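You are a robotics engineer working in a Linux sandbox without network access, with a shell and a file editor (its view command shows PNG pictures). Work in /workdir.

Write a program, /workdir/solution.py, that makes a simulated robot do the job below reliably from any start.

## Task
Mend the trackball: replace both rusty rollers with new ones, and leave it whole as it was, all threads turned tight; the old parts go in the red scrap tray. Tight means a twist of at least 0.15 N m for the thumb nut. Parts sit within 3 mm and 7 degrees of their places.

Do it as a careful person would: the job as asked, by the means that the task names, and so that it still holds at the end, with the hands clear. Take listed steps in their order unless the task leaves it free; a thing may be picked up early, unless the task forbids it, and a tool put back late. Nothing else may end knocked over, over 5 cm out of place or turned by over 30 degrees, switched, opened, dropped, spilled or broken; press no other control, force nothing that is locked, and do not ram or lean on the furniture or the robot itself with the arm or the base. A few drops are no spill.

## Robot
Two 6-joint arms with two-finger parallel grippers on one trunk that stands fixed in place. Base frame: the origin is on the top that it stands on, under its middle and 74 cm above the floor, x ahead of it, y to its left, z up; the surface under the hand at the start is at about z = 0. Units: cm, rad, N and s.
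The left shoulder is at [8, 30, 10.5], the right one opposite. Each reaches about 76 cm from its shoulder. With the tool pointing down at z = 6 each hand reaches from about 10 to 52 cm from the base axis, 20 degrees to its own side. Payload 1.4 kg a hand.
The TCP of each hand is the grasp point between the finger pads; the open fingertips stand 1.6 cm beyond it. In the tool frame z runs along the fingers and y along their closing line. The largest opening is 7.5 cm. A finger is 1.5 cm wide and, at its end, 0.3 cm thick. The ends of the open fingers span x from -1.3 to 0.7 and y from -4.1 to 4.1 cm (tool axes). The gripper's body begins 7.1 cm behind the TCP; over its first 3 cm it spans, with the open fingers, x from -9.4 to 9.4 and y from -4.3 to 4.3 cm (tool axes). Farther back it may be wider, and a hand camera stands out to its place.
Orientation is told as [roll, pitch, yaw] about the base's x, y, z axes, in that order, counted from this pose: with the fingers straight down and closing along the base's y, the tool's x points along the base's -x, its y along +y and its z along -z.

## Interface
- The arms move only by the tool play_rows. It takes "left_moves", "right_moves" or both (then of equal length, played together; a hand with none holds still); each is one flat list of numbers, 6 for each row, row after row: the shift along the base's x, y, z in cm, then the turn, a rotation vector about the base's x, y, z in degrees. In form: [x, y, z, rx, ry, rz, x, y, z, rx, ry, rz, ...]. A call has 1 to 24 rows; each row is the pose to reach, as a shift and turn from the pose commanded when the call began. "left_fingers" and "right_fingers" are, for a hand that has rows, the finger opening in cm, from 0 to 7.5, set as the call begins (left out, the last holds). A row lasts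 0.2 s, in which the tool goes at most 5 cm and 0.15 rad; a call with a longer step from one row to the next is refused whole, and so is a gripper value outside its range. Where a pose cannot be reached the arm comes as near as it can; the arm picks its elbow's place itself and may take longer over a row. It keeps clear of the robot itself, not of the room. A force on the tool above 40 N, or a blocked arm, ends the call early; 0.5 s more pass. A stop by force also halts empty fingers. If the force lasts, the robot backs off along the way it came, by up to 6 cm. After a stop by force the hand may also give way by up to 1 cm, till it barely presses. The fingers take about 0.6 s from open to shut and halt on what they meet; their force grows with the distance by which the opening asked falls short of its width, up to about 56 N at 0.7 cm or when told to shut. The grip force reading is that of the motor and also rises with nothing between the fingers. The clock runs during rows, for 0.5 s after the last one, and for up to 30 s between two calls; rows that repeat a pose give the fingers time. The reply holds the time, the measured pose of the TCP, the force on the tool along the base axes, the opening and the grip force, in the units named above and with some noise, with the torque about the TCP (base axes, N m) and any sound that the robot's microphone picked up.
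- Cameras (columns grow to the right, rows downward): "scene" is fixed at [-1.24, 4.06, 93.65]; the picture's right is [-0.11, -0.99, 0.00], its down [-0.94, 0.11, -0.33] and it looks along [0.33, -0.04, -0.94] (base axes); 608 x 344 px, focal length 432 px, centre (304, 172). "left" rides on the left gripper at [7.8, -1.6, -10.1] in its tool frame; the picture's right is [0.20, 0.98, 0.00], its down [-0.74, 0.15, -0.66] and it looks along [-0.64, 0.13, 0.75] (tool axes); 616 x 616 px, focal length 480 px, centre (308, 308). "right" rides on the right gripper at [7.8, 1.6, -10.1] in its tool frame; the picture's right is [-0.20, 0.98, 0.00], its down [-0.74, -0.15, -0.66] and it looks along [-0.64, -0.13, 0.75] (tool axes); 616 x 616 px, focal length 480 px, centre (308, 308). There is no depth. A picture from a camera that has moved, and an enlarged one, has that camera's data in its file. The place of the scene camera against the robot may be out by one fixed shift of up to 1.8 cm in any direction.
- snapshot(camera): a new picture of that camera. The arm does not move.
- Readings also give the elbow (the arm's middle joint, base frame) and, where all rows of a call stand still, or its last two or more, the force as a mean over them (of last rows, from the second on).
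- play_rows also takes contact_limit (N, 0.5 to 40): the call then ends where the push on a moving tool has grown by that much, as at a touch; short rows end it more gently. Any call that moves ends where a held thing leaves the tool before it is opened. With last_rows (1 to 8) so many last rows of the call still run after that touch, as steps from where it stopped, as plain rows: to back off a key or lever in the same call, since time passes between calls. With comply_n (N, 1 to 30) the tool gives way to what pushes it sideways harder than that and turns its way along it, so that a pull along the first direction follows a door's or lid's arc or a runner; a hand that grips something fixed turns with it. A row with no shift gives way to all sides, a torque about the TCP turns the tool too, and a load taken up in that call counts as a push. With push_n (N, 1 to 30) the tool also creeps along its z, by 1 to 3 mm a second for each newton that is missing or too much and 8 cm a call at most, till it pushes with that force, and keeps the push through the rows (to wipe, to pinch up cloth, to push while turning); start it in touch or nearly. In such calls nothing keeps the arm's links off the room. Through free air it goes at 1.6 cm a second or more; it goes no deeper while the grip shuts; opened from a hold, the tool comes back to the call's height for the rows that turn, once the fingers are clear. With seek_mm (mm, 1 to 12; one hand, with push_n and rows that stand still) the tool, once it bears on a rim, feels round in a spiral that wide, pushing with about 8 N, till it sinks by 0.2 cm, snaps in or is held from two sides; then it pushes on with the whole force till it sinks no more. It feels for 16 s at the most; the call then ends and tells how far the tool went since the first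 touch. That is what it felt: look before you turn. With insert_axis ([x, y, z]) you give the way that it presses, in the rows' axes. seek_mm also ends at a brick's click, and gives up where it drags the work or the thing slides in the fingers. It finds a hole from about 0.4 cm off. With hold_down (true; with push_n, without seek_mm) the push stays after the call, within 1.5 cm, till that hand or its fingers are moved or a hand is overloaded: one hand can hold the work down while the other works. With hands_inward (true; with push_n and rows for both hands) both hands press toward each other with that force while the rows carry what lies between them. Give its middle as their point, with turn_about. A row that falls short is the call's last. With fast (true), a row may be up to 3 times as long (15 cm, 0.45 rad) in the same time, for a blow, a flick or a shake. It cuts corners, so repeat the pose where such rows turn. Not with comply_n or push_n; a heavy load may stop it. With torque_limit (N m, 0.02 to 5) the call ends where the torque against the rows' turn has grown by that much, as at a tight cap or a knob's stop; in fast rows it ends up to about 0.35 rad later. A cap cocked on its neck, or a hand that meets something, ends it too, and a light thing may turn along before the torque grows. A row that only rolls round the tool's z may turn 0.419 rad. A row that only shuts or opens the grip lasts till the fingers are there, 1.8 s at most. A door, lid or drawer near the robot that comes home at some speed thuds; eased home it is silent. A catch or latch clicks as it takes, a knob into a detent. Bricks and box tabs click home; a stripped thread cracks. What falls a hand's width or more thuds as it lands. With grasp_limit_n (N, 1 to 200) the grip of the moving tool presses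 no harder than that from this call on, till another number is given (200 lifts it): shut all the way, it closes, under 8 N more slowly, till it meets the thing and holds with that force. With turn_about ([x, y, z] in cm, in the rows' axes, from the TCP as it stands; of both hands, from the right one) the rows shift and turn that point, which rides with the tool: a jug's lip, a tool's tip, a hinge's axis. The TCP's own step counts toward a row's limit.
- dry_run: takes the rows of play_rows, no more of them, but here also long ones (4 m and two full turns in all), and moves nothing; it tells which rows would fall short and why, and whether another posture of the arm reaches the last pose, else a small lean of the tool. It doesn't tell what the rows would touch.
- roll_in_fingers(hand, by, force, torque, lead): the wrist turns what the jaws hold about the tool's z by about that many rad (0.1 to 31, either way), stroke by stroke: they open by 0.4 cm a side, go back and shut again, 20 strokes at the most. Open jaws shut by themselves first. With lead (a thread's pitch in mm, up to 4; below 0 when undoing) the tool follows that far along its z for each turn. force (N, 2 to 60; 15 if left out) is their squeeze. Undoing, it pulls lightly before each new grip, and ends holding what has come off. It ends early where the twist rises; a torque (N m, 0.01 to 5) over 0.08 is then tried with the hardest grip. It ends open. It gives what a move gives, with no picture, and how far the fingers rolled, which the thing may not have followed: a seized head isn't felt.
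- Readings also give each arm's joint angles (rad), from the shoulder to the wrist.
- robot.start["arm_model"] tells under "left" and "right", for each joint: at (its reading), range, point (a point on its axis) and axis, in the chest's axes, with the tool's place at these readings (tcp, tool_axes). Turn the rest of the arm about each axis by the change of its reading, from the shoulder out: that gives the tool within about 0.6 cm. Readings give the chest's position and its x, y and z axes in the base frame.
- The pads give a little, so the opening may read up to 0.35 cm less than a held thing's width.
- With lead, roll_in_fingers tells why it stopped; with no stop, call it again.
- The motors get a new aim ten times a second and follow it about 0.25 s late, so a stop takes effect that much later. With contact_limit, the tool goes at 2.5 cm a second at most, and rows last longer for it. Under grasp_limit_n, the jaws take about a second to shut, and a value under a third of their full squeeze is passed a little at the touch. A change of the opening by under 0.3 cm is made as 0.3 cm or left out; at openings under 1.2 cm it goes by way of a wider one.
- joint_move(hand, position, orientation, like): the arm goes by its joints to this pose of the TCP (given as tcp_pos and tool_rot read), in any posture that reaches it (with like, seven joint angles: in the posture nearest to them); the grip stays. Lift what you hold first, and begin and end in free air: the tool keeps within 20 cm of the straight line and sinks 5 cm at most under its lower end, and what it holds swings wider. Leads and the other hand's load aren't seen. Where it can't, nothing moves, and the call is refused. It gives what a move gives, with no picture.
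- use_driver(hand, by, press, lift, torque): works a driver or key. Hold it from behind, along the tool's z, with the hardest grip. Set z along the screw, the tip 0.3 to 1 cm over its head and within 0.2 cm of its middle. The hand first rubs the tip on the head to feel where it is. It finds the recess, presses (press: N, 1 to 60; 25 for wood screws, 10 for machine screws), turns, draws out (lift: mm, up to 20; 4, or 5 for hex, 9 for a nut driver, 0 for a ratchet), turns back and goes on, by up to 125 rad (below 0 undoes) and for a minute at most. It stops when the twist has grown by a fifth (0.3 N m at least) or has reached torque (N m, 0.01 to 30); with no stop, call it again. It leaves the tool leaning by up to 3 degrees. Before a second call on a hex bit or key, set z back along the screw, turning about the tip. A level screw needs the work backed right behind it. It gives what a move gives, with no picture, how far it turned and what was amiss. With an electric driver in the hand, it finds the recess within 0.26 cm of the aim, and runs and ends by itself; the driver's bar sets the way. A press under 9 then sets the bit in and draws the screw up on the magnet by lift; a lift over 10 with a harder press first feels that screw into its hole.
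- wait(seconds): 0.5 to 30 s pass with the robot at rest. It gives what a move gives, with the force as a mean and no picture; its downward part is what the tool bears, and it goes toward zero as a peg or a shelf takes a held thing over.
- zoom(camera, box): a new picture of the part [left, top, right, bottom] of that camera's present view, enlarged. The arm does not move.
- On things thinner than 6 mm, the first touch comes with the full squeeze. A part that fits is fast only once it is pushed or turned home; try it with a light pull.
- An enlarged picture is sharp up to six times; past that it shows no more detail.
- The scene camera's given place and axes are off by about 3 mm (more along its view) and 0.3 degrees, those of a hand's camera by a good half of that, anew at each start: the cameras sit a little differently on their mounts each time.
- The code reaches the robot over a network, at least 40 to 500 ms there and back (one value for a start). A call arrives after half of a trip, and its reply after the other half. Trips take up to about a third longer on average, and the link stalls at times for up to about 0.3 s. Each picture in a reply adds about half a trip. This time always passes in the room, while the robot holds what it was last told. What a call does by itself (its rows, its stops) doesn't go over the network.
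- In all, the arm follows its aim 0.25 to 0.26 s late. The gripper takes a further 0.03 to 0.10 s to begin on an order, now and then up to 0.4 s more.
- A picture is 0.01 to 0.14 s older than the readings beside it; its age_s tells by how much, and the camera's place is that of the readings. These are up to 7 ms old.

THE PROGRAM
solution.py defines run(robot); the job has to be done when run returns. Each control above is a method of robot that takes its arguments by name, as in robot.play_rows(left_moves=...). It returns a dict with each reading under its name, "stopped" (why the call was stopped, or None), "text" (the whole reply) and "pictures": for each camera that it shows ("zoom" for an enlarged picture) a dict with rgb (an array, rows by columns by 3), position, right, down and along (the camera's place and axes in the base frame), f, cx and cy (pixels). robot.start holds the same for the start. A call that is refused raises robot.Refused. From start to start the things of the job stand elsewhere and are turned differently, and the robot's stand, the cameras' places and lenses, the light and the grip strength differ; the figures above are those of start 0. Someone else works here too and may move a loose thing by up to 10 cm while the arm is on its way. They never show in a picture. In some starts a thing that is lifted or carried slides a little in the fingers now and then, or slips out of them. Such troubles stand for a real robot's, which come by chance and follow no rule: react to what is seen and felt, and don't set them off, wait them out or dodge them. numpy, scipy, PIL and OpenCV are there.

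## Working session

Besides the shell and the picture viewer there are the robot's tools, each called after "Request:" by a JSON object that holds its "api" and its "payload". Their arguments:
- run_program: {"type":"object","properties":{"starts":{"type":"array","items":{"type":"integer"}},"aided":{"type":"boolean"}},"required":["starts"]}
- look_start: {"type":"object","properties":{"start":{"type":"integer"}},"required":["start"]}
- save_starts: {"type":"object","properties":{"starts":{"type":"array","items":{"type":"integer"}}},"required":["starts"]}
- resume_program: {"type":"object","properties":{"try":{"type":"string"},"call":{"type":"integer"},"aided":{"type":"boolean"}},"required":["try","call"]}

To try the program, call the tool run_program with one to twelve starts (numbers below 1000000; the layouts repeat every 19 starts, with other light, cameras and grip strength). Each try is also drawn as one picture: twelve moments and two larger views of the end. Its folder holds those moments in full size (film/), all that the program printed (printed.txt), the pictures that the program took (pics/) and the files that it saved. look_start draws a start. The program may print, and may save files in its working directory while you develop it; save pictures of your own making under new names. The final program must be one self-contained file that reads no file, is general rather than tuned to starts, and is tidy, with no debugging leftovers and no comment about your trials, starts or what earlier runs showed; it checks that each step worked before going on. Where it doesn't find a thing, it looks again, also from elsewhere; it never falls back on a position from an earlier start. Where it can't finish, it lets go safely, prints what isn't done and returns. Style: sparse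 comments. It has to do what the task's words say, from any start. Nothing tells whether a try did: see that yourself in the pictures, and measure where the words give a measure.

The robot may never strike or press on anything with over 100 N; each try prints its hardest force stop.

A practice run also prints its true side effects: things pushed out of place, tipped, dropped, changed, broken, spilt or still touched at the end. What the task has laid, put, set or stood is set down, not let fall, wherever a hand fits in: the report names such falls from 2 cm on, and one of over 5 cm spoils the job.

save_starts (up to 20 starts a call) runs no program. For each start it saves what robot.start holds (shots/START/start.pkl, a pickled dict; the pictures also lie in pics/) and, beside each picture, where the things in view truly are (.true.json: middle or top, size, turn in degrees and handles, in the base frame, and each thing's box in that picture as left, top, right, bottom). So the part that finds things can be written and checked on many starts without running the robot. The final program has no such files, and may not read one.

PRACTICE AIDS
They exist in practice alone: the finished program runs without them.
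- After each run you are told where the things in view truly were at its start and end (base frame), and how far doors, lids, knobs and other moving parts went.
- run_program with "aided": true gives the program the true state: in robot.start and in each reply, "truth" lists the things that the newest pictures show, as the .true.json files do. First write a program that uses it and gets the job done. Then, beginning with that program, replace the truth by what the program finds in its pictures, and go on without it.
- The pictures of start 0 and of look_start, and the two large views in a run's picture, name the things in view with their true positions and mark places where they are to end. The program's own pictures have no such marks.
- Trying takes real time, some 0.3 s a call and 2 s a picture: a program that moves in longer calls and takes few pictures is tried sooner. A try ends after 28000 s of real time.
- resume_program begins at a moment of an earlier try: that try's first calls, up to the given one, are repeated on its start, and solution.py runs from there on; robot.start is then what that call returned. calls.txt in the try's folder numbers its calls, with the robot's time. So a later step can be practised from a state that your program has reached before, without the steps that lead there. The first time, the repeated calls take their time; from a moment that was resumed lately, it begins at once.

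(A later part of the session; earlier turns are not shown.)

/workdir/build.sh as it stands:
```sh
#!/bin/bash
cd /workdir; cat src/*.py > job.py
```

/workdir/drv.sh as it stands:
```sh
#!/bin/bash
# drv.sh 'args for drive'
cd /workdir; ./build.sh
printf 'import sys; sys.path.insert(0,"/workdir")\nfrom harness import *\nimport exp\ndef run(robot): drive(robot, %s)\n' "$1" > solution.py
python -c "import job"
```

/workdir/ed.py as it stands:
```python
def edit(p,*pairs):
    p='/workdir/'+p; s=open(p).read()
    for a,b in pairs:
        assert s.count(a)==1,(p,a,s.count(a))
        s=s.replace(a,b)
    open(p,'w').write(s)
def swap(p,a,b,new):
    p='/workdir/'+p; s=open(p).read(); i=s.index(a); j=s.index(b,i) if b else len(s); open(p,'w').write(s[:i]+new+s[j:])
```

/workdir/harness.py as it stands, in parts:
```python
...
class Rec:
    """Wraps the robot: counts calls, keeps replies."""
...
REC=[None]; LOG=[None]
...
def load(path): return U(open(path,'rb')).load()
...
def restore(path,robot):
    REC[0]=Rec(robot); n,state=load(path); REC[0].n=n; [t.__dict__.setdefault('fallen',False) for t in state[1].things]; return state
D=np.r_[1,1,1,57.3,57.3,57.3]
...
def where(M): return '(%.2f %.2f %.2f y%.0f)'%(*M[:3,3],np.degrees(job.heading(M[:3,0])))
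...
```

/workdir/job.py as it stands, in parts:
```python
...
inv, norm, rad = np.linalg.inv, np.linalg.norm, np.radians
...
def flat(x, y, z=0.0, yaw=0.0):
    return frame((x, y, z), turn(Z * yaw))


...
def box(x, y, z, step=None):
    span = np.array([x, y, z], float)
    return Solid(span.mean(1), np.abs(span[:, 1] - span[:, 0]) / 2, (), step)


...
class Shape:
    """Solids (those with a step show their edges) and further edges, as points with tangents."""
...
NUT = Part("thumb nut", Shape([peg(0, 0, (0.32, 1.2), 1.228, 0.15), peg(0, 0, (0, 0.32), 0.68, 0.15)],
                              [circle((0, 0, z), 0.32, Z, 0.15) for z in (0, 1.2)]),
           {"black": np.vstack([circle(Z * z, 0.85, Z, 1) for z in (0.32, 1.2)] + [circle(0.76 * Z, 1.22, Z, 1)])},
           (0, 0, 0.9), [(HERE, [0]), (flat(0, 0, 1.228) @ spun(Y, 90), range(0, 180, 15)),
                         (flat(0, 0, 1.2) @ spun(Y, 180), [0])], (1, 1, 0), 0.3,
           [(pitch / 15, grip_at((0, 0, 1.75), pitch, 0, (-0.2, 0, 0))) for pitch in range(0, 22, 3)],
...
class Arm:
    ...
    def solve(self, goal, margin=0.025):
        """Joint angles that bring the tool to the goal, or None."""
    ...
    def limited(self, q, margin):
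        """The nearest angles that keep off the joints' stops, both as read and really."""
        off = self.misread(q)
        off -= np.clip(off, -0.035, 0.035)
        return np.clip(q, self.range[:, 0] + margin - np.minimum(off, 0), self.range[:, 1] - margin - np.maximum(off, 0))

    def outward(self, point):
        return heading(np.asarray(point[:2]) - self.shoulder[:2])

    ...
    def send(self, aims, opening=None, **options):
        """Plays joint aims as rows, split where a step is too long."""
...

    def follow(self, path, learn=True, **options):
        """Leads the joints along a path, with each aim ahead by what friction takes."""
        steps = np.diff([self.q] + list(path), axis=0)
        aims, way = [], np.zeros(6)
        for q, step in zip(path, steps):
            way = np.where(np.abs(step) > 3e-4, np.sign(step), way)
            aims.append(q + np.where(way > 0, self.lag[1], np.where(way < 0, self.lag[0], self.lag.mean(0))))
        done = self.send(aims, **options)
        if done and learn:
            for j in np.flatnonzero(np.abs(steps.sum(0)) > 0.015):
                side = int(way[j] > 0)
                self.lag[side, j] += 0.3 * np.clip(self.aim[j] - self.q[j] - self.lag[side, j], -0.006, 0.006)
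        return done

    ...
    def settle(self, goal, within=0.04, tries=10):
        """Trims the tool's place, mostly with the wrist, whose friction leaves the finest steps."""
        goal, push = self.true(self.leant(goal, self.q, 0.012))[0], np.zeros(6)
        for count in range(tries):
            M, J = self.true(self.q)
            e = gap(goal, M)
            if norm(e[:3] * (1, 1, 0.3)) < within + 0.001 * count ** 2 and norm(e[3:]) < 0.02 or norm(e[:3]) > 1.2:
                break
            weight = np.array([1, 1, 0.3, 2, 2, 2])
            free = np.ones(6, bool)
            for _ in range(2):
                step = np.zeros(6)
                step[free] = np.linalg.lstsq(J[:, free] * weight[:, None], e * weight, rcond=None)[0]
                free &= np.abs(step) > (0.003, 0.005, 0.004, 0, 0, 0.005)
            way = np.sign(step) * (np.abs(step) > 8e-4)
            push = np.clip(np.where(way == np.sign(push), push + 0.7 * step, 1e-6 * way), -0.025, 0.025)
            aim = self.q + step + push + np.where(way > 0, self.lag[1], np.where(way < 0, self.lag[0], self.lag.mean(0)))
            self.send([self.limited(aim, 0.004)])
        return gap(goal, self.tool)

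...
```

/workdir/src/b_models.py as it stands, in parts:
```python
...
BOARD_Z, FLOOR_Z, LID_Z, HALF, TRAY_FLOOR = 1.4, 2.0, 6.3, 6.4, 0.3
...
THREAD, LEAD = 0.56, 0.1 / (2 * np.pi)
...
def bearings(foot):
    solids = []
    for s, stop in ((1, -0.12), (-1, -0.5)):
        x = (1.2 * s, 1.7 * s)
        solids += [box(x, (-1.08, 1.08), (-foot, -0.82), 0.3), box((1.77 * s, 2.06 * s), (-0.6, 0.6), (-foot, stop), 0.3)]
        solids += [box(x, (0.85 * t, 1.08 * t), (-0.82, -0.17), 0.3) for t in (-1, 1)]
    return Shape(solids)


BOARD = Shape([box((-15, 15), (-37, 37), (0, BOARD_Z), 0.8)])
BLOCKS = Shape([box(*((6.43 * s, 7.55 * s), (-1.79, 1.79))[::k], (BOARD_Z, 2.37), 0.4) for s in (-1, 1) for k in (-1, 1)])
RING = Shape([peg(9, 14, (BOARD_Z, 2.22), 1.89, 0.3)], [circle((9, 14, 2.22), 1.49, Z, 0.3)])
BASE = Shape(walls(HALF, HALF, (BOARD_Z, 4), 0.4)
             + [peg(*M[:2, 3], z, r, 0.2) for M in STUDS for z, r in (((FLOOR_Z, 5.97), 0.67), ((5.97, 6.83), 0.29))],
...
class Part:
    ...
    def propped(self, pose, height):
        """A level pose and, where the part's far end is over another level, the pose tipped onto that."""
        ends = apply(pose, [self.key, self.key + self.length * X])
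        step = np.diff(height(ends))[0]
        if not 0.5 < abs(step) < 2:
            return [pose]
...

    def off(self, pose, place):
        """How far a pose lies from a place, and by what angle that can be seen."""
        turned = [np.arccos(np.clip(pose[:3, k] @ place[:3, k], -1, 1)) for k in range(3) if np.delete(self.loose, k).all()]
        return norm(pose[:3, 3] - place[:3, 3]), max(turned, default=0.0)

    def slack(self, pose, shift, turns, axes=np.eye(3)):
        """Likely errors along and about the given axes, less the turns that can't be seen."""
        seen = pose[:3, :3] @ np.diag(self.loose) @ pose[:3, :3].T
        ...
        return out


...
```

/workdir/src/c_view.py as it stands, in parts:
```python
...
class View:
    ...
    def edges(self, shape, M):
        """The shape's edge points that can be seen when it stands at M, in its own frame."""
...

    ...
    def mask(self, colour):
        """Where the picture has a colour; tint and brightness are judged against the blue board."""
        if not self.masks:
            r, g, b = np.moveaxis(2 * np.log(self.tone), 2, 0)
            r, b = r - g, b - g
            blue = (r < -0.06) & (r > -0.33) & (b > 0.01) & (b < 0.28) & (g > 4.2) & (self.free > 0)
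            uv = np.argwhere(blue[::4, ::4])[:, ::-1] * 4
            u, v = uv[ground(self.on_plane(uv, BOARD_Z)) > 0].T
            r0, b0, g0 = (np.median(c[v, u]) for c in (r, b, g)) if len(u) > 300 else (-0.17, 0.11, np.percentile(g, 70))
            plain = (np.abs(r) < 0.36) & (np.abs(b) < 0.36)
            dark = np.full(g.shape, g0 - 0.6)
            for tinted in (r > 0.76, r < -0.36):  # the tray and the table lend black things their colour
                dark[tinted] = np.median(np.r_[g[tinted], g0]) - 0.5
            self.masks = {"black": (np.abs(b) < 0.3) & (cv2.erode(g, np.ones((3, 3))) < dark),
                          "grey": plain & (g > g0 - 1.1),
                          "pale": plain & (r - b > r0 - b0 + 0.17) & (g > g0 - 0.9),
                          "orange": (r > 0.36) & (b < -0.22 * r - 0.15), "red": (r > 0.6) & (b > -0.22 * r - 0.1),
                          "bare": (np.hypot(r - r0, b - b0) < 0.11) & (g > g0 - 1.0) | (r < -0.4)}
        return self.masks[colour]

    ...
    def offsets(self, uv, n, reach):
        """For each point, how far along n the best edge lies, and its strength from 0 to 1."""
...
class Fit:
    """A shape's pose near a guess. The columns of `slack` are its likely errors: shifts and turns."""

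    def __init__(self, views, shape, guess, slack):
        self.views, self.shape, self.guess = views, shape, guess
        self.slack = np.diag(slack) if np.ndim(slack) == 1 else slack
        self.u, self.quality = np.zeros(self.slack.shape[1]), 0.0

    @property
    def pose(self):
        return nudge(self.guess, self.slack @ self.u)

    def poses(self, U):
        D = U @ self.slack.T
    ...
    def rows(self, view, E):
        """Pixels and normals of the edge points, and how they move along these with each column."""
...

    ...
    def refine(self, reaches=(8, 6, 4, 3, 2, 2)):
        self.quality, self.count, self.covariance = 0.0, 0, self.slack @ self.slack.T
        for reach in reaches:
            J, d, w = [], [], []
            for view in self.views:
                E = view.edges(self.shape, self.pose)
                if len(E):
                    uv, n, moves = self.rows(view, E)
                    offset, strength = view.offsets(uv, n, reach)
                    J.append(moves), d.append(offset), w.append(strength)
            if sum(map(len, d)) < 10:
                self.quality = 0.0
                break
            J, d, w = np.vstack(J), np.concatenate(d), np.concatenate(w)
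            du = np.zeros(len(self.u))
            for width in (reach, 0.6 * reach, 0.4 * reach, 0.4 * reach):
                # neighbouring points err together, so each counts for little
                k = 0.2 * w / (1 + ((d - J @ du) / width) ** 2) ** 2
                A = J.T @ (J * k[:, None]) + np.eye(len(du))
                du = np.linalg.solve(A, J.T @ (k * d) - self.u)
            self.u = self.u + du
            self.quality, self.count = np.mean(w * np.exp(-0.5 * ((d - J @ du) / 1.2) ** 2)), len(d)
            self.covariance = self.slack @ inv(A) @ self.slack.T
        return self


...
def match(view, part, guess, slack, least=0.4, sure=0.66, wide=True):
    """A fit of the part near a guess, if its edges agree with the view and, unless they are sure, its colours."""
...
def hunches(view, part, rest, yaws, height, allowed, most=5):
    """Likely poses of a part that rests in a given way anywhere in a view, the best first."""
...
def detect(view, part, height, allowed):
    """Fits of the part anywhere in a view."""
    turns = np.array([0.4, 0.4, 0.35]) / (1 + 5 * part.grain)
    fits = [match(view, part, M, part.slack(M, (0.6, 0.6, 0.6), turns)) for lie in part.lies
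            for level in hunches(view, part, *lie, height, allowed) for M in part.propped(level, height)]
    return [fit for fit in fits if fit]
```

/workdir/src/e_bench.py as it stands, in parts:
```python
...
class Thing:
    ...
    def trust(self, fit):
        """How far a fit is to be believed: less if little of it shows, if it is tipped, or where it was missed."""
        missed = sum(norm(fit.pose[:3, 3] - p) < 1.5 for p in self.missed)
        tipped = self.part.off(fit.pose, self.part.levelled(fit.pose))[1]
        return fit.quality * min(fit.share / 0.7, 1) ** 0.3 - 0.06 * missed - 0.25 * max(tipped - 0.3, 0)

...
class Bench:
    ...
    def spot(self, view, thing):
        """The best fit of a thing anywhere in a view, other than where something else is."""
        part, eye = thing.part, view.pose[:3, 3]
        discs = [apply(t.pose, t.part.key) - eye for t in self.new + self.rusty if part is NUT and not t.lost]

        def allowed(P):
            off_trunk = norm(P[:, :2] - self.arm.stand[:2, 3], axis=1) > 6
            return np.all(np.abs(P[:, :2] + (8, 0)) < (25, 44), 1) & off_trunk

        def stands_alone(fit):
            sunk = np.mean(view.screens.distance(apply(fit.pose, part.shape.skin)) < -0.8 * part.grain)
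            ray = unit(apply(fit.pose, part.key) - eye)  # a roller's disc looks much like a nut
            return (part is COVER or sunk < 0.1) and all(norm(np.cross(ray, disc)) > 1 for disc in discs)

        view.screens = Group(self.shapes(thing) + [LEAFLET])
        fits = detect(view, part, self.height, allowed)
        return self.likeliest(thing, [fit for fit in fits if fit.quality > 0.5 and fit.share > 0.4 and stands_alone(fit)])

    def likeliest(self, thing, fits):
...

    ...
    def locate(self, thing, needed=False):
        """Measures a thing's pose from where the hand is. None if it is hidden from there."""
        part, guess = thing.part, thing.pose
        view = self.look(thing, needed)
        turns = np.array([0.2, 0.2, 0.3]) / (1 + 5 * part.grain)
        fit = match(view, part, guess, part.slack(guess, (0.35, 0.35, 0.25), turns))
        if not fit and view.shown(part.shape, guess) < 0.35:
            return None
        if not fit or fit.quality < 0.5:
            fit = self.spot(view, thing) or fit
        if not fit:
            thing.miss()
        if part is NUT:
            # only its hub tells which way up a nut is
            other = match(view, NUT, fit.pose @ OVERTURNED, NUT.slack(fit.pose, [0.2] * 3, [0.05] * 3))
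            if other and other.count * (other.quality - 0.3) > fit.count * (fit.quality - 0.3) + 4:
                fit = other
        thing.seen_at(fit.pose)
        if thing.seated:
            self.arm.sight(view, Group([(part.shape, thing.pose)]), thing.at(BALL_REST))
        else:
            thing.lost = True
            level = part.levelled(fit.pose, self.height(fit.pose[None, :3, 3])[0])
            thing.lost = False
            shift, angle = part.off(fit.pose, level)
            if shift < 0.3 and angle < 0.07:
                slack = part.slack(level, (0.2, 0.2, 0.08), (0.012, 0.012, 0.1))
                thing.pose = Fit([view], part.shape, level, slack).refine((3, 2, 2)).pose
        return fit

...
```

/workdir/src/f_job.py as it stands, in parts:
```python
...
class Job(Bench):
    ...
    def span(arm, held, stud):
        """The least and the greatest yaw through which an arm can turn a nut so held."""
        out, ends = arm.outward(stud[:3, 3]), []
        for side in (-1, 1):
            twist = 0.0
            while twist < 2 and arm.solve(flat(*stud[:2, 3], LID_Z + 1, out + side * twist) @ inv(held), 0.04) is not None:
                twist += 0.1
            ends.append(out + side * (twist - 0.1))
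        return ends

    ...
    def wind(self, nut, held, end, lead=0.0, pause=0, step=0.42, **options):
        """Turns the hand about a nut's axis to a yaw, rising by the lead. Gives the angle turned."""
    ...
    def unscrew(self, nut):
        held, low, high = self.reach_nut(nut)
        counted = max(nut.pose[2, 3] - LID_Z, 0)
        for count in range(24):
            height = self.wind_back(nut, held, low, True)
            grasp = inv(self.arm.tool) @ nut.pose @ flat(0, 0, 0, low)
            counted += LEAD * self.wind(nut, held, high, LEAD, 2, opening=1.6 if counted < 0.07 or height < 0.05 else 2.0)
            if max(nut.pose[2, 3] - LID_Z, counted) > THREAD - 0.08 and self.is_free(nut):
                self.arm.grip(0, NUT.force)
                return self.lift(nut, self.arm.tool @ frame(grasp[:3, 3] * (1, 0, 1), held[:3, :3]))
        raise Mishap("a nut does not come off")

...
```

```bash
cd /workdir && cat > e1.py <<'EOF'
from ed import edit
edit('src/c_view.py',
("""            J, d, w = [], [], []
            for view in self.views:
                E = view.edges(self.shape, self.pose)
                if len(E):
                    uv, n, moves = self.rows(view, E)
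                    offset, strength = view.offsets(uv, n, reach)
                    J.append(moves), d.append(offset), w.append(strength)
            if sum(map(len, d)) < 10:
                self.quality = 0.0
                break
            J, d, w = np.vstack(J), np.concatenate(d), np.concatenate(w)
""","""            found = []
            for view in self.views:
                E = view.edges(self.shape, self.pose)
                if len(E):
                    uv, n, moves = self.rows(view, E)
                    found.append((moves, n, *view.offsets(uv, n, reach)))
            if sum(len(each[0]) for each in found) < 10:
                self.quality = 0.0
                break
            J, n, d, w = map(np.concatenate, zip(*found))
"""),
("""            self.quality, self.count = np.mean(w * np.exp(-0.5 * ((d - J @ du) / 1.2) ** 2)), len(d)
""","""            w = w * np.exp(-0.5 * ((d - J @ du) / 1.2) ** 2)
            self.quality, self.count = w.mean(), len(w)
            self.weakest = np.linalg.eigvals(inv(n.T @ n + 1e-6 * np.eye(2)) @ (n.T * w) @ n).real.min()
"""),
("""    \"\"\"A shape's pose near a guess. The columns of `slack` are its likely errors: shifts and turns.\"\"\"
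""","""    \"\"\"A shape's pose near a guess. The columns of `slack` are its likely errors: shifts and turns.

    quality: how well its edges agree with the views; weakest: the same for the worst direction of edge.
    \"\"\"
"""),
("""    fits = [match(view, part, M, part.slack(M, (0.6, 0.6, 0.6), turns)) for lie in part.lies
            for level in hunches(view, part, *lie, height, allowed) for M in part.propped(level, height)]
""","""    fits = [match(view, part, M, part.slack(M, (0.6, 0.6, 0.6), turns), sure=1 if part is NUT else 0.66)
            for lie in part.lies for level in hunches(view, part, *lie, height, allowed)
            for M in part.propped(level, height)]
"""))
edit('src/e_bench.py',
("""        return fit.quality * min(fit.share""","""        quality = fit.weakest if self.part is NUT else fit.quality  # any straight edge half fits a nut on its side
        return quality * min(fit.share"""))
EOF
python e1.py && ./build.sh && time python t20.py
```

```text
039_start46 None 2.8s 110:0.58(1.5 -13.5 2.6 t90) 112:0.54(1.4 -13.5 2.8 t91) 114:0.69(1.5 -13.5 2.6 t91) 121:0.71(1.6 -13.6 2.6 t92)
041_start52 (9.1, -8.3) 3.3s 143:0.63(9.0 -8.3 2.6 t90) 145:0.56(8.9 -8.4 2.9 t87) 147:0.72(9.0 -8.3 2.7 t91) 154:None 154:0.64(9.0 -8.4 2.7 t90) 154:0.27(-3.0 -6.0 2.7 t90) 154:0.64(9.1 -8.4 2.6 t90) 154:0.45(-1.5 34.3 2.1 t1) 154:0.43(2.3 35.4 2.7 t92) 156:0.45(11.5 -30.9 2.5 t88) 159:0.45(14.8 -28.5 2.3 t41)
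040_start48 (2.7, -8) 2.9s 115:0.55(2.9 -8.2 2.0 t29) 118:0.28(13.9 -28.7 2.1 t53)
040_start55 (-0.4, -8.6) 3.2s 113:0.44(-0.3 -8.8 2.0 t22) 115:None 117:None 124:0.55(-0.5 -8.7 2.2 t5) 126:None
040_start53 (-2.9, -13.5) 2.5s 111:0.73(-2.8 -13.4 1.9 t179) 114:0.22(11.4 -31.0 2.7 t95) 117:0.07(11.3 -31.1 2.8 t95) 119:0.43(6.9 -1.2 2.6 t89) 121:None 128:0.72(-2.9 -13.5 1.9 t180)
040_start39 (4.2, -8.2) 2.9s 114:0.58(4.2 -8.2 2.3 t1) 127:None 132:0.66(4.3 -8.2 2.1 t1) 143:None 148:0.67(4.3 -8.2 2.2 t1) 159:None 164:0.68(4.3 -8.2 2.1 t1) 166:0.58(4.2 -8.2 2.3 t2)
real	1m34.494s
user	1m32.652s
sys	0m1.212s
```

```bash
cd /workdir && cat > e1.py <<'EOF'
from ed import edit
edit('src/e_bench.py',
("""            fit = self.spot(view, thing) or fit
""","""            other = self.spot(view, thing)
            fit = other if other and thing.trust(other) > 0.46 else fit
"""))
edit('harness.py',
("""    REC[0]=Rec(robot); n,state=load(path);""","""    REC[0]=Rec(robot); REC[0].start=dict(robot.start,pictures=robot.snapshot(camera='scene')['pictures']) if robot else None; n,state=load(path);"""))
EOF
python e1.py && ./drv.sh "resume=['041_start55/cp_13.pkl','041_start53/cp_17.pkl']" && grep -n CHECKPOINT runs/041_start55/trace.txt | tail -3; grep -n CHECKPOINT runs/041_start53/trace.txt | tail -3; awk 'length>120{print FILENAME": "FNR": "length}' src/*.py
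```

```text
206:#296 CHECKPOINT 11 t=431
245:#350 CHECKPOINT 12 t=516
273:#388 CHECKPOINT 13 t=573
275:#426 CHECKPOINT 15 t=815
298:#471 CHECKPOINT 16 t=883
355:#584 CHECKPOINT 17 t=1102
src/b_models.py: 59: 122
src/b_models.py: 65: 122
src/b_models.py: 127: 124
src/c_view.py: 66: 121
src/d_arm.py: 136: 121
src/d_arm.py: 258: 121
src/e_bench.py: 250: 122
src/f_job.py: 243: 123
src/f_job.py: 330: 122
```

Request:
{"api": "resume_program", "payload": {"try": "041_start53", "call": 584, "aided": true}}

```text
start 53: the program ran to its end; ended at 1485 s after 189 calls; force stops 0; side effects: none; picture: runs/042_start53/film.png
truly, at the start (base frame, cm): new roller middle [32.9, 18.6, 2.4], turned -33.0 degrees; new roller middle [11.6, 8.2, 1.1], turned -146.0 degrees; ball middle [31.3, 7.6, 4.9], turned -90.0 degrees; trackball cover middle [31.3, 7.6, 5.7], turned -90.0 degrees; thumb nut middle [26.3, 12.6, 6.9], turned -90.0 degrees; thumb nut middle [36.3, 2.6, 6.9], turned -90.0 degrees; red scrap tray top [39.8, -15.4, 1.8], turned 90.0 degrees; scrap tray middle [39.8, -15.4, 2.7], turned -90.0 degrees; trackball base middle [31.3, 7.6, 4.2], turned -90.0 degrees; trackball project board middle [31.3, 7.6, 1.6], turned -90.0 degrees; trackball leaflet middle [56.9, 8.9, 13.3], turned -90.0 degrees; monitor plug middle [30.1, 55.3, 0.6], turned -90.0 degrees; monitor plug middle [30.1, 59.5, 0.6], turned -90.0 degrees; patch lead middle [20.5, 57.5, 0.3]; phono plug middle [29.8, 62.3, 0.6], turned -90.0 degrees; phono plug middle [29.8, 66.5, 0.6], turned -90.0 degrees
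truly, at the end (base frame, cm): ball middle [31.4, 7.6, 4.9], turned -92.0 degrees; trackball cover middle [31.3, 7.7, 5.7], turned -91.0 degrees; thumb nut middle [26.4, 12.6, 6.9], turned 68.0 degrees; thumb nut middle [36.3, 2.5, 6.9], turned 55.0 degrees; rusty roller middle [39.7, -18.7, 2.9], turned 180.0 degrees; rusty roller middle [39.8, -12.7, 2.9], turned -180.0 degrees; red scrap tray top [39.8, -15.4, 1.8], turned 90.0 degrees; monitor plug middle [30.1, 55.3, 0.6], turned -90.0 degrees; patch lead middle [20.5, 57.5, 0.3]; monitor plug middle [30.1, 59.5, 0.6], turned -90.0 degrees; scrap tray middle [39.8, -15.4, 2.7], turned -90.0 degrees; phono plug middle [29.8, 62.3, 0.6], turned -90.0 degrees; patch lead middle [20.5, 64.4, 0.3]; phono plug middle [29.8, 66.5, 0.6], turned -90.0 degrees; trackball base middle [31.3, 7.6, 4.2], turned -91.0 degrees; trackball project board middle [31.3, 7.6, 1.6], turned -90.0 degrees
041_start53/cp_17.pkl
#591 Mishap: no hand can get at a thumb nut
end step 19 calls 772 sim 1485 wall 698 cpu 44
```

```bash
cd /workdir && cut -c1-170 runs/042_start53/trace.txt | grep -v "settle\|wind\|stud \|gauge" | head -70; python turns.py 042
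```

```text
#584 CHECKPOINT 17 t=0
#584 STEP 17 turning the nuts on tight
#586   travel left (1.87 -9.04 7.51 y-74 l0) 1112.4s
#587   locate thumb nut 0.67/0.82 [0.17 0.23 1.48 0.0 -179.7 -0.6] (2.20 -8.92 2.60 y-180)  case 0.65/142[0.12 0.21 -0.13 0.3 0.1 0.4] ar 0.72/125[-0.00 -0.01 -0.04 0.2 -
#588   travel left (-5.94 32.05 15.27 y1 l2) 8.0s
#589   travel right (-0.00 -10.75 9.99 y45 l4) 4.3s
#590    grip (7.5,) (-0.02 -10.74 9.99 y45 l4) F[-0.2, -0.2, 0.0] T[0.01, 0.02, -0.03] w7.44 g0
#591   locate thumb nut 0.71/1.00 [0.09 -0.26 0.04 0.7 -0.8 0.0] (2.30 -9.17 2.61 y-180)  case 0.65/259[0.17 -0.22 0.06 0.0 -0.1 -0.1] ar 0.57/75[-0.02 -0.01 -0.00 0.1 -0
#591 MISHAP Mishap: no hand can get at a thumb nut
#591 RECOVER {'keep': True}
#593   travel right (2.23 -9.73 7.55 y90 l40) 9.2s
#594   locate thumb nut 0.74/1.00 [-0.01 0.16 0.01 -0.4 0.2 -0.0] (2.30 -8.98 2.60 y-180)  case 0.70/385[-0.14 0.10 -0.03 0.0 0.2 0.2] ar 0.57/92[-0.00 0.00 -0.00 0.0 -0.
#600   locate thumb nut 0.76/0.97 [-0.03 0.00 -0.01 -0.2 0.4 -0.0] (2.27 -8.97 2.59 y-180)  case 0.76/251[-0.05 0.01 0.06 0.0 0.0 0.1] ar 0.60/51[-0.02 -0.06 -0.01 -0.0 0
#604   locate thumb nut 0.76/1.00 [0.02 -0.02 0.06 -0.2 -0.1 0.0] (2.30 -8.95 2.64 y-180)  case 0.73/193[-0.00 0.03 0.02 0.1 -0.1 0.1] ar 0.46/45[0.01 0.01 0.00 0.0 -0.0 
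#610    grip (0, 30) (2.39 -9.51 3.18 y90 l40) F[-0.1, 0.6, 0.5] T[-0.01, 0.05, -0.05] w2.19 g26
#613   load thumb nut 0.70/0.77 [0.08 -0.01 0.02 -0.0 -0.2 0.0] (2.39 -8.92 5.16 y-90) w2.19 case 0.65/300[-0.04 0.02 -0.03 0.0 0.1 0.1] ar 0.53/53[-0.01 -0.04 0.01 -0.0 
#615   travel right (-7.49 -31.21 5.75 y-60 l40) 10.0s
#616   load thumb nut 0.78/0.77 [0.01 0.00 -0.01 -0.0 0.2 0.0] (-7.47 -30.57 5.19 y121) w2.19 case - ar 0.71/87[0.26 0.11 0.06 0.1 -0.7 -0.0]
#618    grip (3.6399999999999997,) (-7.69 -31.11 3.31 y-60 l41) F[-2.4, 1.7, 0.1] T[0.01, -0.01, -0.01] w3.60 g0
#620   locate thumb nut 0.69/1.00 [-0.11 -0.03 -0.05 11.5 6.7 0.4] (-7.72 -30.73 2.63 y-75)  case - ar 0.70/81[0.11 -0.00 0.01 -0.0 -0.3 -0.0]
#621   travel right (-8.38 -29.77 7.84 y-60 l30) 11.5s
#622   locate thumb nut 0.79/0.97 [-0.01 0.10 -0.02 -0.8 -0.5 0.5] (-7.72 -30.61 2.61 y-68)  case - ar 0.88/46[0.10 0.10 -0.03 0.4 -0.4 -0.2]
#626   locate thumb nut 0.72/0.97 [-0.01 -0.00 0.01 -0.8 -0.5 -0.1] (-7.73 -30.59 2.61 y-70)  case - ar 0.82/43[0.05 0.04 -0.00 0.1 -0.2 -0.1]
#629   locate thumb nut 0.66/0.96 [-0.01 -0.01 -0.01 -1.1 -0.7 -0.7] (-7.74 -30.55 2.60 y-67)  case - ar 0.85/41[0.01 0.01 0.02 0.1 -0.1 -0.1]
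#631    grip (0, 30) (-8.38 -29.60 3.21 y-58 l30) F[1.6, -0.2, 0.6] T[0.0, -0.05, 0.06] w2.19 g29
#634   load thumb nut 0.64/0.54 [0.03 0.02 0.04 0.1 -0.4 0.1] (-7.72 -30.55 5.18 y133) w2.19 case - ar 0.86/42[0.09 0.07 0.00 0.2 -0.2 -0.1]
#635   travel right (-7.87 -30.04 5.58 y20 l21) 5.8s
#636   load thumb nut 0.70/0.54 [-0.02 0.01 0.01 0.0 -0.2 0.0] (-7.42 -29.82 4.29 y20) w2.19 case - ar 0.60/156[0.22 0.09 0.03 0.2 -0.6 -0.0]
#638    grip (3.6399999999999997,) (-7.88 -30.09 3.29 y21 l21) F[-0.7, 0.0, -0.1] T[-0.01, 0.04, -0.01] w3.60 g0
#640   spot thumb nut ('0.72/1.00', '(-7.52 -29.92 1.51 y0)') 3.5s
#640   locate thumb nut 0.72/1.00 [0.02 -0.09 -0.39 -52.3 -9.4 152.1] (-7.46 -29.92 1.41 y0)  case - ar 0.65/83[0.11 0.03 0.01 0.1 -0.3 -0.1]
#641   travel right (-7.69 -30.03 7.55 y15 l12) 9.1s
#642   locate thumb nut 0.75/1.00 [-0.01 0.01 0.09 -0.5 0.9 0.0] (-7.40 -29.90 1.42 y0)  case - ar 0.66/237[0.06 0.00 0.10 0.0 -0.2 -0.0]
#644   locate thumb nut 0.73/1.00 [-0.06 -0.00 0.06 -0.1 0.8 -0.0] (-7.40 -29.89 1.43 y0)  case - ar 0.70/148[0.01 -0.02 0.04 -0.0 -0.1 -0.0]
#647   locate thumb nut 0.68/1.00 [-0.08 -0.00 0.07 -0.2 0.8 0.0] (-7.41 -29.89 1.43 y0)  case - ar 0.68/122[-0.02 0.00 0.02 -0.0 -0.0 0.1]
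#652    grip (0, 30) (-7.60 -29.95 3.14 y15 l12) F[-2.1, -0.3, 0.9] T[-0.02, 0.0, -0.07] w2.22 g28
#655   load thumb nut 0.78/0.55 [0.04 0.03 0.05 0.3 0.3 -0.1] (-7.39 -29.93 3.93 y15) w2.22 case - ar 0.69/177[0.01 0.03 0.02 0.1 -0.0 0.0]
#656   travel right (5.21 -5.04 11.09 y127 l13) 6.3s
#657   load thumb nut 0.85/0.55 [0.00 0.01 0.00 0.1 0.2 -0.0] (5.33 -4.85 9.38 y126) w2.22 case 0.62/447[0.22 -0.08 0.03 -0.0 -0.3 -0.2] ar 0.63/259[0.01 -0.01 0.00 0.0 0
#661   load thumb nut 0.82/0.55 [0.00 0.00 -0.01 -0.0 0.0 0.0] (4.91 -4.83 7.67 y127) w2.22 case 0.59/417[-0.07 0.06 0.03 0.1 0.0 0.1] ar 0.70/219[-0.01 0.02 -0.05 0.0 0.
#672   load thumb nut 0.84/0.55 [0.06 0.00 0.01 0.1 -0.1 -0.0] (5.07 -4.93 7.25 y127) w2.19 case 0.60/434[-0.00 0.02 -0.01 -0.0 -0.0 0.0] ar 0.71/226[0.00 -0.00 -0.01 0.0
#689    grip (3.7199999999999998,) (4.99 -5.18 8.42 y-39 l13) F[0.9, 0.7, 1.0] T[-0.04, 0.03, 0.0] w3.69 g0
#690   travel right (-6.10 -41.00 15.21 y-3 l2) 5.3s
#691   travel left (4.59 -4.97 11.45 y-43 l1) 5.7s
#737    grip (0,) (4.86 -5.31 8.43 y66 l0) F[0.9, 0.4, 0.3] T[-0.01, -0.11, 0.03] w2.22 g60
#742    twist_home False [0.1, 0.07, 0.08] (5.20 -4.89 8.38 y-146 l0) F[4.9, -5.0, 1.7] T[-0.34, -0.02, 0.08] w2.19 g60
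#743    grip (0,) (5.17 -4.88 8.34 y-146 l0) F[-2.3, 3.8, -2.2] T[-0.22, -0.06, -0.06] w2.19 g60
#749    grip (0,) (4.93 -5.29 8.20 y66 l0) F[-2.8, 1.4, 0.0] T[-0.29, -0.27, 0.01] w2.31 g60
#751 !! play_rows stopped in row 5 (left hand): the torque grew by the amount asked; the commanded pose is now the measured one stopped in row 5 (left hand): the torque g
#754    twist_home True [0.37, 0.47, 0.48] (4.82 -4.91 8.25 y-67 l0) F[3.3, -3.8, 0.9] T[-0.13, -0.31, 0.48] w2.28 g60
#755    grip (0,) (4.82 -4.87 8.22 y-67 l1) F[-0.7, -0.4, -1.8] T[0.01, -0.32, -0.14] w2.28 g60
#758    grip (0,) (4.85 -4.80 8.19 y-66 l1) F[-3.2, 0.0, -0.3] T[0.07, -0.29, -0.09] w2.28 g60
#760    twist_home True [0.54, 0.58] (4.78 -4.90 8.24 y-71 l0) F[3.1, -2.7, 0.7] T[-0.01, 0.08, 0.58] w2.28 g60
#761    grip (0,) (4.78 -4.84 8.24 y-70 l1) F[0.9, 0.3, 0.9] T[0.03, 0.29, -0.1] w2.28 g61
#762    grip (3.7199999999999998,) (4.84 -4.90 8.65 y-70 l0) F[-4.0, 4.8, -2.6] T[-0.01, -0.04, -0.08] w3.69 g0
#764 CHECKPOINT 18 t=1465
#764 STEP 18 checking the scrap tray
#765   travel left (-6.36 32.05 15.29 y2 l2) 5.8s
#766   travel right (5.97 -27.61 9.98 y18 l4) 3.1s
#767    grip (7.5,) (5.97 -27.66 9.99 y18 l4) F[-0.7, -0.3, -0.8] T[-0.03, -0.02, 0.02] w7.50 g0
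#768   locate rusty roller 0.68/1.00 [0.18 0.05 0.06 0.0 0.1 0.4] (9.07 -26.43 2.72 y0)  case - ar -
#768 CHECKPOINT 19 t=1475
#768 STEP 19 checking the scrap tray
#769   travel right (6.34 -22.11 9.86 y26 l4) 3.4s
#770   locate rusty roller 0.68/1.00 [0.22 0.16 0.02 0.0 0.0 0.3] (9.13 -20.31 2.71 y1)  case - ar -
#770 CHECKPOINT 20 t=1479
#770 RECOVER {'keep': False}
#772   travel right (-6.41 -40.57 15.08 y-3 l2) 3.2s
/042_start53 17 r13 -5.66 |
```

Request:
{"api": "resume_program", "payload": {"try": "041_start55", "call": 388, "aided": true}}

```text
start 55: the program ran to its end; ended at 1089 s after 398 calls; force stops 0; side effects: none; picture: runs/043_start55/film.png
truly, at the start (base frame, cm): new roller middle [24.7, 2.1, 2.4], turned 42.0 degrees; new roller middle [40.7, -1.6, 2.4], turned 180.0 degrees; ball middle [36.3, 7.6, 4.9], turned -90.0 degrees; trackball cover middle [36.3, 7.6, 5.7], turned -90.0 degrees; thumb nut middle [31.3, 12.6, 6.9], turned -90.0 degrees; thumb nut middle [41.3, 2.6, 6.9], turned -90.0 degrees; red scrap tray top [44.8, -15.4, 1.8], turned 90.0 degrees; scrap tray middle [44.8, -15.4, 2.7], turned -90.0 degrees; trackball base middle [36.3, 7.6, 4.2], turned -90.0 degrees; trackball project board middle [36.3, 7.6, 1.6], turned -90.0 degrees; monitor plug middle [35.1, 55.3, 0.6], turned -90.0 degrees; trackball leaflet middle [61.3, 7.6, 13.3], turned -90.0 degrees; monitor plug middle [35.1, 59.5, 0.6], turned -90.0 degrees; patch lead middle [25.5, 57.5, 0.3]; phono plug middle [34.8, 62.3, 0.6], turned -90.0 degrees; phono plug middle [34.8, 66.5, 0.6], turned -90.0 degrees
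truly, at the end (base frame, cm): new roller middle [35.5, 11.0, 3.6], turned 180.0 degrees; new roller middle [39.6, 7.0, 3.6], turned -90.0 degrees; ball middle [36.3, 7.7, 4.9], turned -43.0 degrees; trackball cover middle [36.2, 7.6, 5.7], turned -90.0 degrees; thumb nut middle [31.2, 12.6, 6.9], turned 70.0 degrees; thumb nut middle [41.2, 2.6, 6.9], turned 58.0 degrees; rusty roller middle [44.8, -17.6, 2.9], turned 175.0 degrees; rusty roller middle [44.9, -13.0, 2.9], turned -178.0 degrees; red scrap tray top [44.8, -15.4, 1.8], turned 90.0 degrees; patch lead middle [25.5, 57.5, 0.3]; phono plug middle [34.8, 62.3, 0.6], turned -90.0 degrees; patch lead middle [25.5, 64.4, 0.3]; scrap tray middle [44.8, -15.4, 2.7], turned -90.0 degrees; phono plug middle [34.8, 66.5, 0.6], turned -90.0 degrees; trackball base middle [36.2, 7.6, 4.2], turned -90.0 degrees; trackball project board middle [36.3, 7.6, 1.6], turned -90.0 degrees
041_start55/cp_13.pkl
#410 Mishap: the hand was stopped on its way down
end step 19 calls 785 sim 1089 wall 937 cpu 52
```

```bash
cd /workdir && cut -c1-190 runs/043_start55/trace.txt | head -70; cp -r src old/src_flip1
```

```text
#388 CHECKPOINT 13 t=0
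#388 STEP 13 fitting the new rollers
#389   travel left (2.96 -7.12 13.08 y-41 l12) 576.1s
#390    grip (7.5,) (3.00 -7.08 13.09 y-41 l12) F[-4.3, 3.5, -2.7] T[-0.06, -0.07, 0.04] w7.44 g0
#391   peer (array([ 5.11, -9.24]), 0) case 0.79/304[0.01 0.05 -0.01 0.1 -0.0 -0.0] ar 0.62/162[0.01 -0.02 -0.05 0.1 -0.1 -0.0]
#391   spot new roller ('0.76/0.94', '(-0.80 -16.50 2.37 y-55)') 3.1s
#392   travel left (-11.12 32.83 15.32 y3 l2) 7.7s
#393   travel right (-3.24 -18.23 9.94 y35 l4) 3.2s
#394    grip (7.5,) (-3.20 -18.31 9.96 y35 l4) F[-2.1, -0.2, -1.8] T[0.03, 0.0, -0.01] w7.49 g0
#395   locate new roller 0.68/0.96 [-0.02 0.01 -0.00 -0.2 -0.0 -0.5] (-0.83 -16.49 2.37 y-55)  case 0.78/55[0.09 0.05 0.10 0.2 -0.2 -0.0] ar 0.68/219[-0.09 -0.00 -0.01 0.0 0.1 -0.2]
#396   travel right (-1.87 -15.43 7.88 y-57 l18) 5.8s
#397   locate new roller 0.70/0.94 [0.03 -0.03 -0.09 -0.4 -0.3 -0.0] (-0.82 -16.49 2.34 y-55)  case - ar 0.62/183[-0.09 0.07 0.07 0.1 0.1 0.2]
#398    settle z5.29 [-0.04 -0.05 0.13] -> [-0.04 -0.05 0.13 -0.0 -0.2 -0.2] n0 F[0.7, 0.3, 3.4] T[0.0, 0.08, 0.06] w2.81 g0
#399   locate new roller 0.70/0.94 [0.03 -0.00 -0.04 -0.3 -0.2 0.0] (-0.81 -16.47 2.34 y-55)  case - ar 0.64/55[0.03 -0.05 0.08 0.0 -0.1 -0.0]
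#410    settle z3.79 [-0.30 -0.35 -0.48] -> [-0.36 -0.26 -0.44 -1.0 0.9 0.1] n10 F[3.3, 3.6, 3.7] T[-0.14, 0.04, 0.0] w2.78 g0
#410 MISHAP Mishap: the hand was stopped on its way down
#410 RECOVER {'keep': True}
#411    grip (3.9799999999999995,) (-1.08 -14.80 4.50 y-58 l20) F[-0.3, 0.5, -0.5] T[-0.06, -0.11, -0.01] w3.98 g0
#413   travel right (-1.94 -15.28 7.69 y-56 l13) 2.9s
#414   locate new roller 0.70/0.94 [1.05 0.61 -0.03 -0.6 0.5 -7.7] (0.22 -15.83 2.35 y-63)  case - ar 0.63/209[0.03 -0.01 0.04 0.0 -0.0 0.0]
#415   travel right (0.12 -15.50 7.66 y-63 l4) 3.4s
#416   locate new roller 0.71/0.95 [0.02 -0.07 -0.09 -0.1 -0.1 -0.0] (0.23 -15.85 2.33 y-63)  case - ar 0.69/233[0.03 0.15 0.04 0.3 -0.1 0.0]
#419    settle z5.19 [0.08 0.15 0.18] -> [-0.04 -0.06 -0.03 -0.5 0.0 -0.0] n2 F[-1.0, -0.4, -1.0] T[-0.01, 0.05, -0.02] w2.78 g0
#420   locate new roller 0.69/0.94 [0.02 -0.00 -0.05 -0.3 -0.2 0.2] (0.23 -15.83 2.33 y-63)  case - ar 0.70/116[0.01 -0.04 0.02 -0.0 -0.0 -0.0]
#423    settle z3.69 [0.13 0.02 0.13] -> [0.01 -0.02 0.06 -0.5 -0.2 0.2] n2 F[1.1, 0.4, 0.5] T[-0.02, 0.0, -0.01] w2.78 g0
#424   locate new roller 0.71/0.94 [0.01 -0.02 -0.02 -0.2 -0.1 -0.0] (0.24 -15.83 2.34 y-63)  case - ar 0.72/64[0.06 -0.00 0.05 0.0 -0.1 -0.0]
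#427    settle z3.20 [0.14 0.01 0.11] -> [-0.01 -0.04 -0.07 -0.1 -0.0 -0.1] n2 F[-4.3, -2.7, -1.1] T[0.06, 0.04, -0.04] w2.78 g0
#428    grip (0, 30) (0.17 -15.48 3.27 y-63 l4) F[-0.3, -0.5, -0.2] T[-0.05, -0.01, 0.07] w1.32 g23
#431   load new roller 0.76/0.58 [-0.00 0.16 0.04 0.1 -0.3 0.8] (0.38 -15.73 4.65 y-64) w1.30 case - ar 0.69/180[0.10 -0.05 -0.01 -0.0 -0.1 -0.1]
#433   travel right (-12.37 -2.44 5.83 y63 l3) 8.9s
#434   load new roller 0.80/0.59 [0.01 -0.00 0.01 -0.0 -0.0 -0.2] (-12.15 -2.28 4.71 y62) w1.30 case 0.66/279[0.01 -0.14 -0.07 -0.2 0.0 -0.2] ar 0.61/96[0.05 0.02 -0.05 0.0 -0.1 -0.0]
#436    grip (2.75,) (-12.14 -2.35 3.40 y62 l3) F[-1.0, -0.2, -1.5] T[0.01, -0.03, -0.03] w2.81 g0
#438   locate new roller 0.74/1.00 [-0.09 -0.12 0.08 -0.2 0.1 0.4] (-12.08 -2.10 2.43 y63)  case 0.71/247[-0.14 -0.01 -0.05 -0.1 0.1 0.1] ar 0.54/89[-0.01 -0.00 0.01 0.0 0.0 -0.0]
#439   travel right (-12.25 -2.38 7.57 y63 l4) 2.8s
#440   locate new roller 0.73/1.00 [-0.01 -0.01 0.01 -0.0 -0.0 -0.1] (-12.08 -2.10 2.41 y62)  case 0.71/325[0.05 -0.07 -0.05 -0.2 -0.0 -0.1] ar 0.61/117[-0.00 0.01 -0.00 0.0 -0.0 -0.0]
#442    settle z5.27 [0.05 -0.08 -0.21] -> [-0.07 -0.01 -0.01 0.1 0.2 0.0] n1 F[-1.7, -3.4, -0.6] T[0.01, 0.06, 0.0] w2.81 g0
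#443   locate new roller 0.76/1.00 [-0.00 -0.00 0.03 -0.1 0.1 0.0] (-12.07 -2.10 2.42 y62)  case 0.71/237[-0.02 -0.03 0.01 -0.0 0.0 -0.0] ar 0.60/83[-0.00 0.00 0.00 0.0 -0.0 -0.0]
#445    settle z3.78 [0.10 -0.02 -0.17] -> [0.00 0.08 0.05 0.2 0.2 0.1] n1 F[1.4, 2.4, 1.3] T[0.01, 0.05, 0.0] w2.81 g0
#446   locate new roller 0.74/1.00 [-0.01 0.00 0.01 -0.0 0.0 -0.0] (-12.07 -2.09 2.42 y62)  case 0.67/169[-0.00 -0.03 -0.03 -0.1 0.1 -0.0] ar 0.59/70[0.02 0.01 -0.02 0.0 -0.0 -0.0]
#451    settle z3.28 [0.12 0.05 0.05] -> [-0.02 0.04 0.05 -0.3 -0.1 0.3] n4 F[0.9, 2.3, 0.6] T[-0.04, -0.03, -0.03] w2.81 g0
#452    grip (0, 30) (-12.15 -2.43 3.23 y62 l4) F[-1.7, -2.7, -0.2] T[0.08, 0.01, 0.05] w1.30 g27
#455   load new roller 0.78/0.57 [-0.03 -0.03 -0.04 -0.0 -0.1 -0.0] (-12.05 -2.05 4.52 y63) w1.30 case 0.66/268[-0.12 0.03 -0.09 -0.1 0.1 0.2] ar 0.60/86[0.01 0.01 -0.01 0.0 -0.0 -0.0]
#456   travel right (3.43 -0.62 6.68 y90 l12) 5.0s
#457   load new roller 0.74/0.57 [0.00 -0.01 -0.01 0.0 0.1 0.2] (3.43 -0.09 5.83 y90) w1.30 case 0.67/659[-0.13 0.09 -0.09 -0.1 0.1 0.3] ar -
#466    settle z5.32 [0.05 0.03 0.26] -> [0.06 -0.02 0.02 -0.0 -0.1 -0.1] n8 F[-3.2, -3.5, -2.1] T[0.01, -0.05, 0.0] w1.30 g28
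#467   load new roller 0.74/0.57 [-0.00 -0.00 0.00 0.0 -0.0 0.1] (3.38 0.02 4.50 y90) w1.30 case 0.67/567[-0.02 -0.03 -0.06 -0.1 0.0 0.1] ar -
#472    settle z4.83 [0.07 -0.04 -0.14] -> [0.02 -0.00 0.01 0.2 -0.1 0.0] n4 F[-2.8, -2.6, -2.7] T[0.03, 0.01, -0.02] w1.30 g28
#473   load new roller 0.72/0.57 [-0.00 0.00 0.00 -0.0 -0.2 -0.0] (3.41 0.00 4.04 y90) w1.30 case 0.64/532[-0.03 -0.03 -0.01 -0.1 0.1 0.0] ar -
#477    settle z4.53 [0.22 -0.06 0.12] -> [0.02 0.01 -0.10 -0.1 -0.1 0.1] n3 F[-2.3, -2.9, -0.6] T[0.02, 0.01, 0.0] w1.30 g27
#478   load new roller 0.77/0.57 [-0.00 0.00 0.00 -0.0 -0.0 -0.0] (3.40 0.06 3.84 y90) w1.30 case 0.65/515[-0.03 0.02 -0.01 0.0 0.0 0.0] ar -
#480    grip (2.7199999999999998,) (3.15 -0.45 4.25 y90 l13) F[3.3, 4.1, 1.1] T[0.0, -0.01, 0.0] w2.69 g0
#482   locate new roller 0.77/0.92 [0.02 -0.00 -0.00 0.0 -0.0 -0.0] (3.35 0.00 3.60 y90) seated case 0.77/221[-0.01 0.00 -0.00 -0.0 -0.0 -0.0]
#482 CHECKPOINT 14 t=683
#482 STEP 14 putting the ball back
#483   travel right (-11.64 -40.77 15.28 y-3 l3) 5.4s
#484   travel left (8.88 13.96 10.27 y-15 l0) 3.4s
#485   locate ball 0.86/1.00 [-0.09 0.02 0.00 0.0 0.0 0.0] (9.00 14.00 4.66 y0) seated case - ar - ar 0.86/70[0.13 -0.01 0.00 -0.0 -0.1 -0.1]
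#490    settle z7.62 [0.06 -0.11 0.18] -> [-0.08 0.04 -0.02 0.1 0.1 0.1] n4 F[2.4, -0.5, 0.2] T[-0.06, -0.04, 0.06] w7.03 g0
#491   locate ball 0.81/1.00 [0.07 0.07 -0.02 0.0 0.0 0.0] (9.00 14.00 4.66 y0) seated case - ar - ar 0.82/70[-0.02 -0.05 0.02 -0.0 -0.0 -0.0]
#492    settle z6.12 [0.04 -0.04 -0.00] -> [0.04 -0.04 -0.00 0.0 -0.0 -0.1] n0 F[5.3, -1.7, 2.6] T[-0.03, 0.07, -0.01] w7.03 g0
#493   locate ball 0.84/1.00 [0.12 0.12 0.03 0.0 0.0 0.0] (9.00 14.00 4.66 y0) seated case - ar - ar 0.84/70[-0.06 -0.10 -0.03 -0.0 0.1 -0.1]
#494    settle z5.62 [0.01 -0.03 0.05] -> [0.01 -0.03 0.05 -0.1 0.1 -0.1] n0 F[2.6, -1.3, 1.9] T[-0.05, 0.09, 0.04] w7.03 g0
#495    grip (0, 30) (8.84 14.00 5.54 y-15 l0) F[-4.5, 0.8, 0.1] T[-0.01, -0.01, -0.05] w5.64 g28
#498   load ball 0.79/0.74 [-0.05 -0.02 0.02 -0.0 -0.0 0.0] (9.16 13.98 7.92 y-15) w5.64 case - ar 0.72/71[0.06 -0.02 0.10 -0.0 -0.2 -0.1]
#499   travel left (-0.24 -0.18 8.91 y-0 l1) 2.9s
#500   load ball 0.79/0.74 [-0.00 -0.00 -0.00 -0.0 0.0 0.0] (-0.03 -0.08 7.99 y0) w5.64 case 0.71/535[0.02 0.05 -0.01 0.0 0.0 0.2] ar 0.75/95[0.01 0.01 -0.01 -0.1 0.1 -0.0]
#507    settle z6.72 [0.03 -0.03 0.23] -> [-0.01 0.01 0.15 0.2 -0.4 -0.1] n6 F[-2.7, 0.4, -1.3] T[-0.03, -0.02, -0.01] w5.64 g27
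#508   load ball 0.83/0.73 [0.02 -0.01 -0.04 -0.0 0.0 -0.0] (-0.03 -0.05 5.75 y0) w5.64 case 0.68/580[-0.01 -0.06 0.02 -0.1 -0.1 0.1] ar 0.75/82[0.00 0.00 -0.00 -0.1 0.0 -0.1]
#510    grip (7.09,) (-0.25 -0.14 5.99 y-0 l0) F[0.4, 0.4, -1.1] T[-0.02, -0.01, 0.02] w7.13 g0
#512   locate ball 0.84/1.00 [0.03 0.02 0.00 0.0 0.0 0.0] (0.00 0.00 4.92 y0) seated case 0.84/70[-0.01 -0.01 -0.01 0.0 -0.0 -0.0]
```

```bash
cd /workdir && cat > e1.py <<'EOF'
from ed import edit
edit('src/b_models.py',
("""        solids += [box(x, (-1.08, 1.08), (-foot, -0.82), 0.3), box((1.77 * s, 2.06 * s), (-0.6, 0.6), (-foot, stop), 0.3)]
""","""        solids += [box(x, (-1.08, 1.08), (-foot, -0.82), 0.3),
                   box((1.77 * s, 2.06 * s), (-0.6, 0.6), (-foot, stop), 0.3)]
"""),
("""BLOCKS = Shape([box(*((6.43 * s, 7.55 * s), (-1.79, 1.79))[::k], (BOARD_Z, 2.37), 0.4) for s in (-1, 1) for k in (-1, 1)])
""","""BLOCKS = Shape([box(*((6.43 * s, 7.55 * s), (-1.79, 1.79))[::k], (BOARD_Z, 2.37), 0.4)
                for s in (-1, 1) for k in (-1, 1)])
"""),
("""        turned = [np.arccos(np.clip(pose[:3, k] @ place[:3, k], -1, 1)) for k in range(3) if np.delete(self.loose, k).all()]
""","""        turned = [np.arccos(np.clip(pose[:3, k] @ place[:3, k], -1, 1))
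                  for k in range(3) if np.delete(self.loose, k).all()]
"""))
edit('src/c_view.py',
("""            r0, b0, g0 = (np.median(c[v, u]) for c in (r, b, g)) if len(u) > 300 else (-0.17, 0.11, np.percentile(g, 70))
""","""            r0, b0, g0 = -0.17, 0.11, np.percentile(g, 70)
            if len(u) > 300:
                r0, b0, g0 = (np.median(c[v, u]) for c in (r, b, g))
"""))
edit('src/d_arm.py',
("""        return np.clip(q, self.range[:, 0] + margin - np.minimum(off, 0), self.range[:, 1] - margin - np.maximum(off, 0))
""","""        low, high = self.range.T
        return np.clip(q, low + margin - np.minimum(off, 0), high - margin - np.maximum(off, 0))
"""),
("""            aim = self.q + step + push + np.where(way > 0, self.lag[1], np.where(way < 0, self.lag[0], self.lag.mean(0)))
            self.send([self.limited(aim, 0.004)])
""","""            self.send([self.limited(self.q + step + push + self.ahead(way), 0.004)])
"""),
("""            aims.append(q + np.where(way > 0, self.lag[1], np.where(way < 0, self.lag[0], self.lag.mean(0))))
""","""            aims.append(q + self.ahead(way))
"""),
("""    def follow(self, path, learn=True, **options):
""","""    def ahead(self, way):
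        return np.where(way > 0, self.lag[1], np.where(way < 0, self.lag[0], self.lag.mean(0)))

    def follow(self, path, learn=True, **options):
"""))
edit('src/e_bench.py',
("""        fits = detect(view, part, self.height, allowed)
        return self.likeliest(thing, [fit for fit in fits if fit.quality > 0.5 and fit.share > 0.4 and stands_alone(fit)])
""","""        fits = [fit for fit in detect(view, part, self.height, allowed) if fit.quality > 0.5 and fit.share > 0.4]
        return self.likeliest(thing, filter(stands_alone, fits))
"""))
edit('src/f_job.py',
("""        out, ends = arm.outward(stud[:3, 3]), []
        for side in (-1, 1):
            twist = 0.0
            while twist < 2 and arm.solve(flat(*stud[:2, 3], LID_Z + 1, out + side * twist) @ inv(held), 0.04) is not None:
""","""        out, top, ends = arm.outward(stud[:3, 3]), (*stud[:2, 3], LID_Z + 1), []
        for side in (-1, 1):
            twist = 0.0
            while twist < 2 and arm.solve(flat(*top, out + side * twist) @ inv(held), 0.04) is not None:
"""),
("""            counted += LEAD * self.wind(nut, held, high, LEAD, 2, opening=1.6 if counted < 0.07 or height < 0.05 else 2.0)
""","""            opening = 1.6 if counted < 0.07 or height < 0.05 else 2.0
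            counted += LEAD * self.wind(nut, held, high, LEAD, 2, opening=opening)
"""))
EOF
python e1.py && ./drv.sh "" && awk 'length>120{print FILENAME": "FNR": "length}' src/*.py; python -m pyflakes job.py 2>&1 | head; cat solution.py
```

```text
python3.13: No module named pyflakes
import sys; sys.path.insert(0,"/workdir")
from harness import *
import exp
def run(robot): drive(robot, )
```

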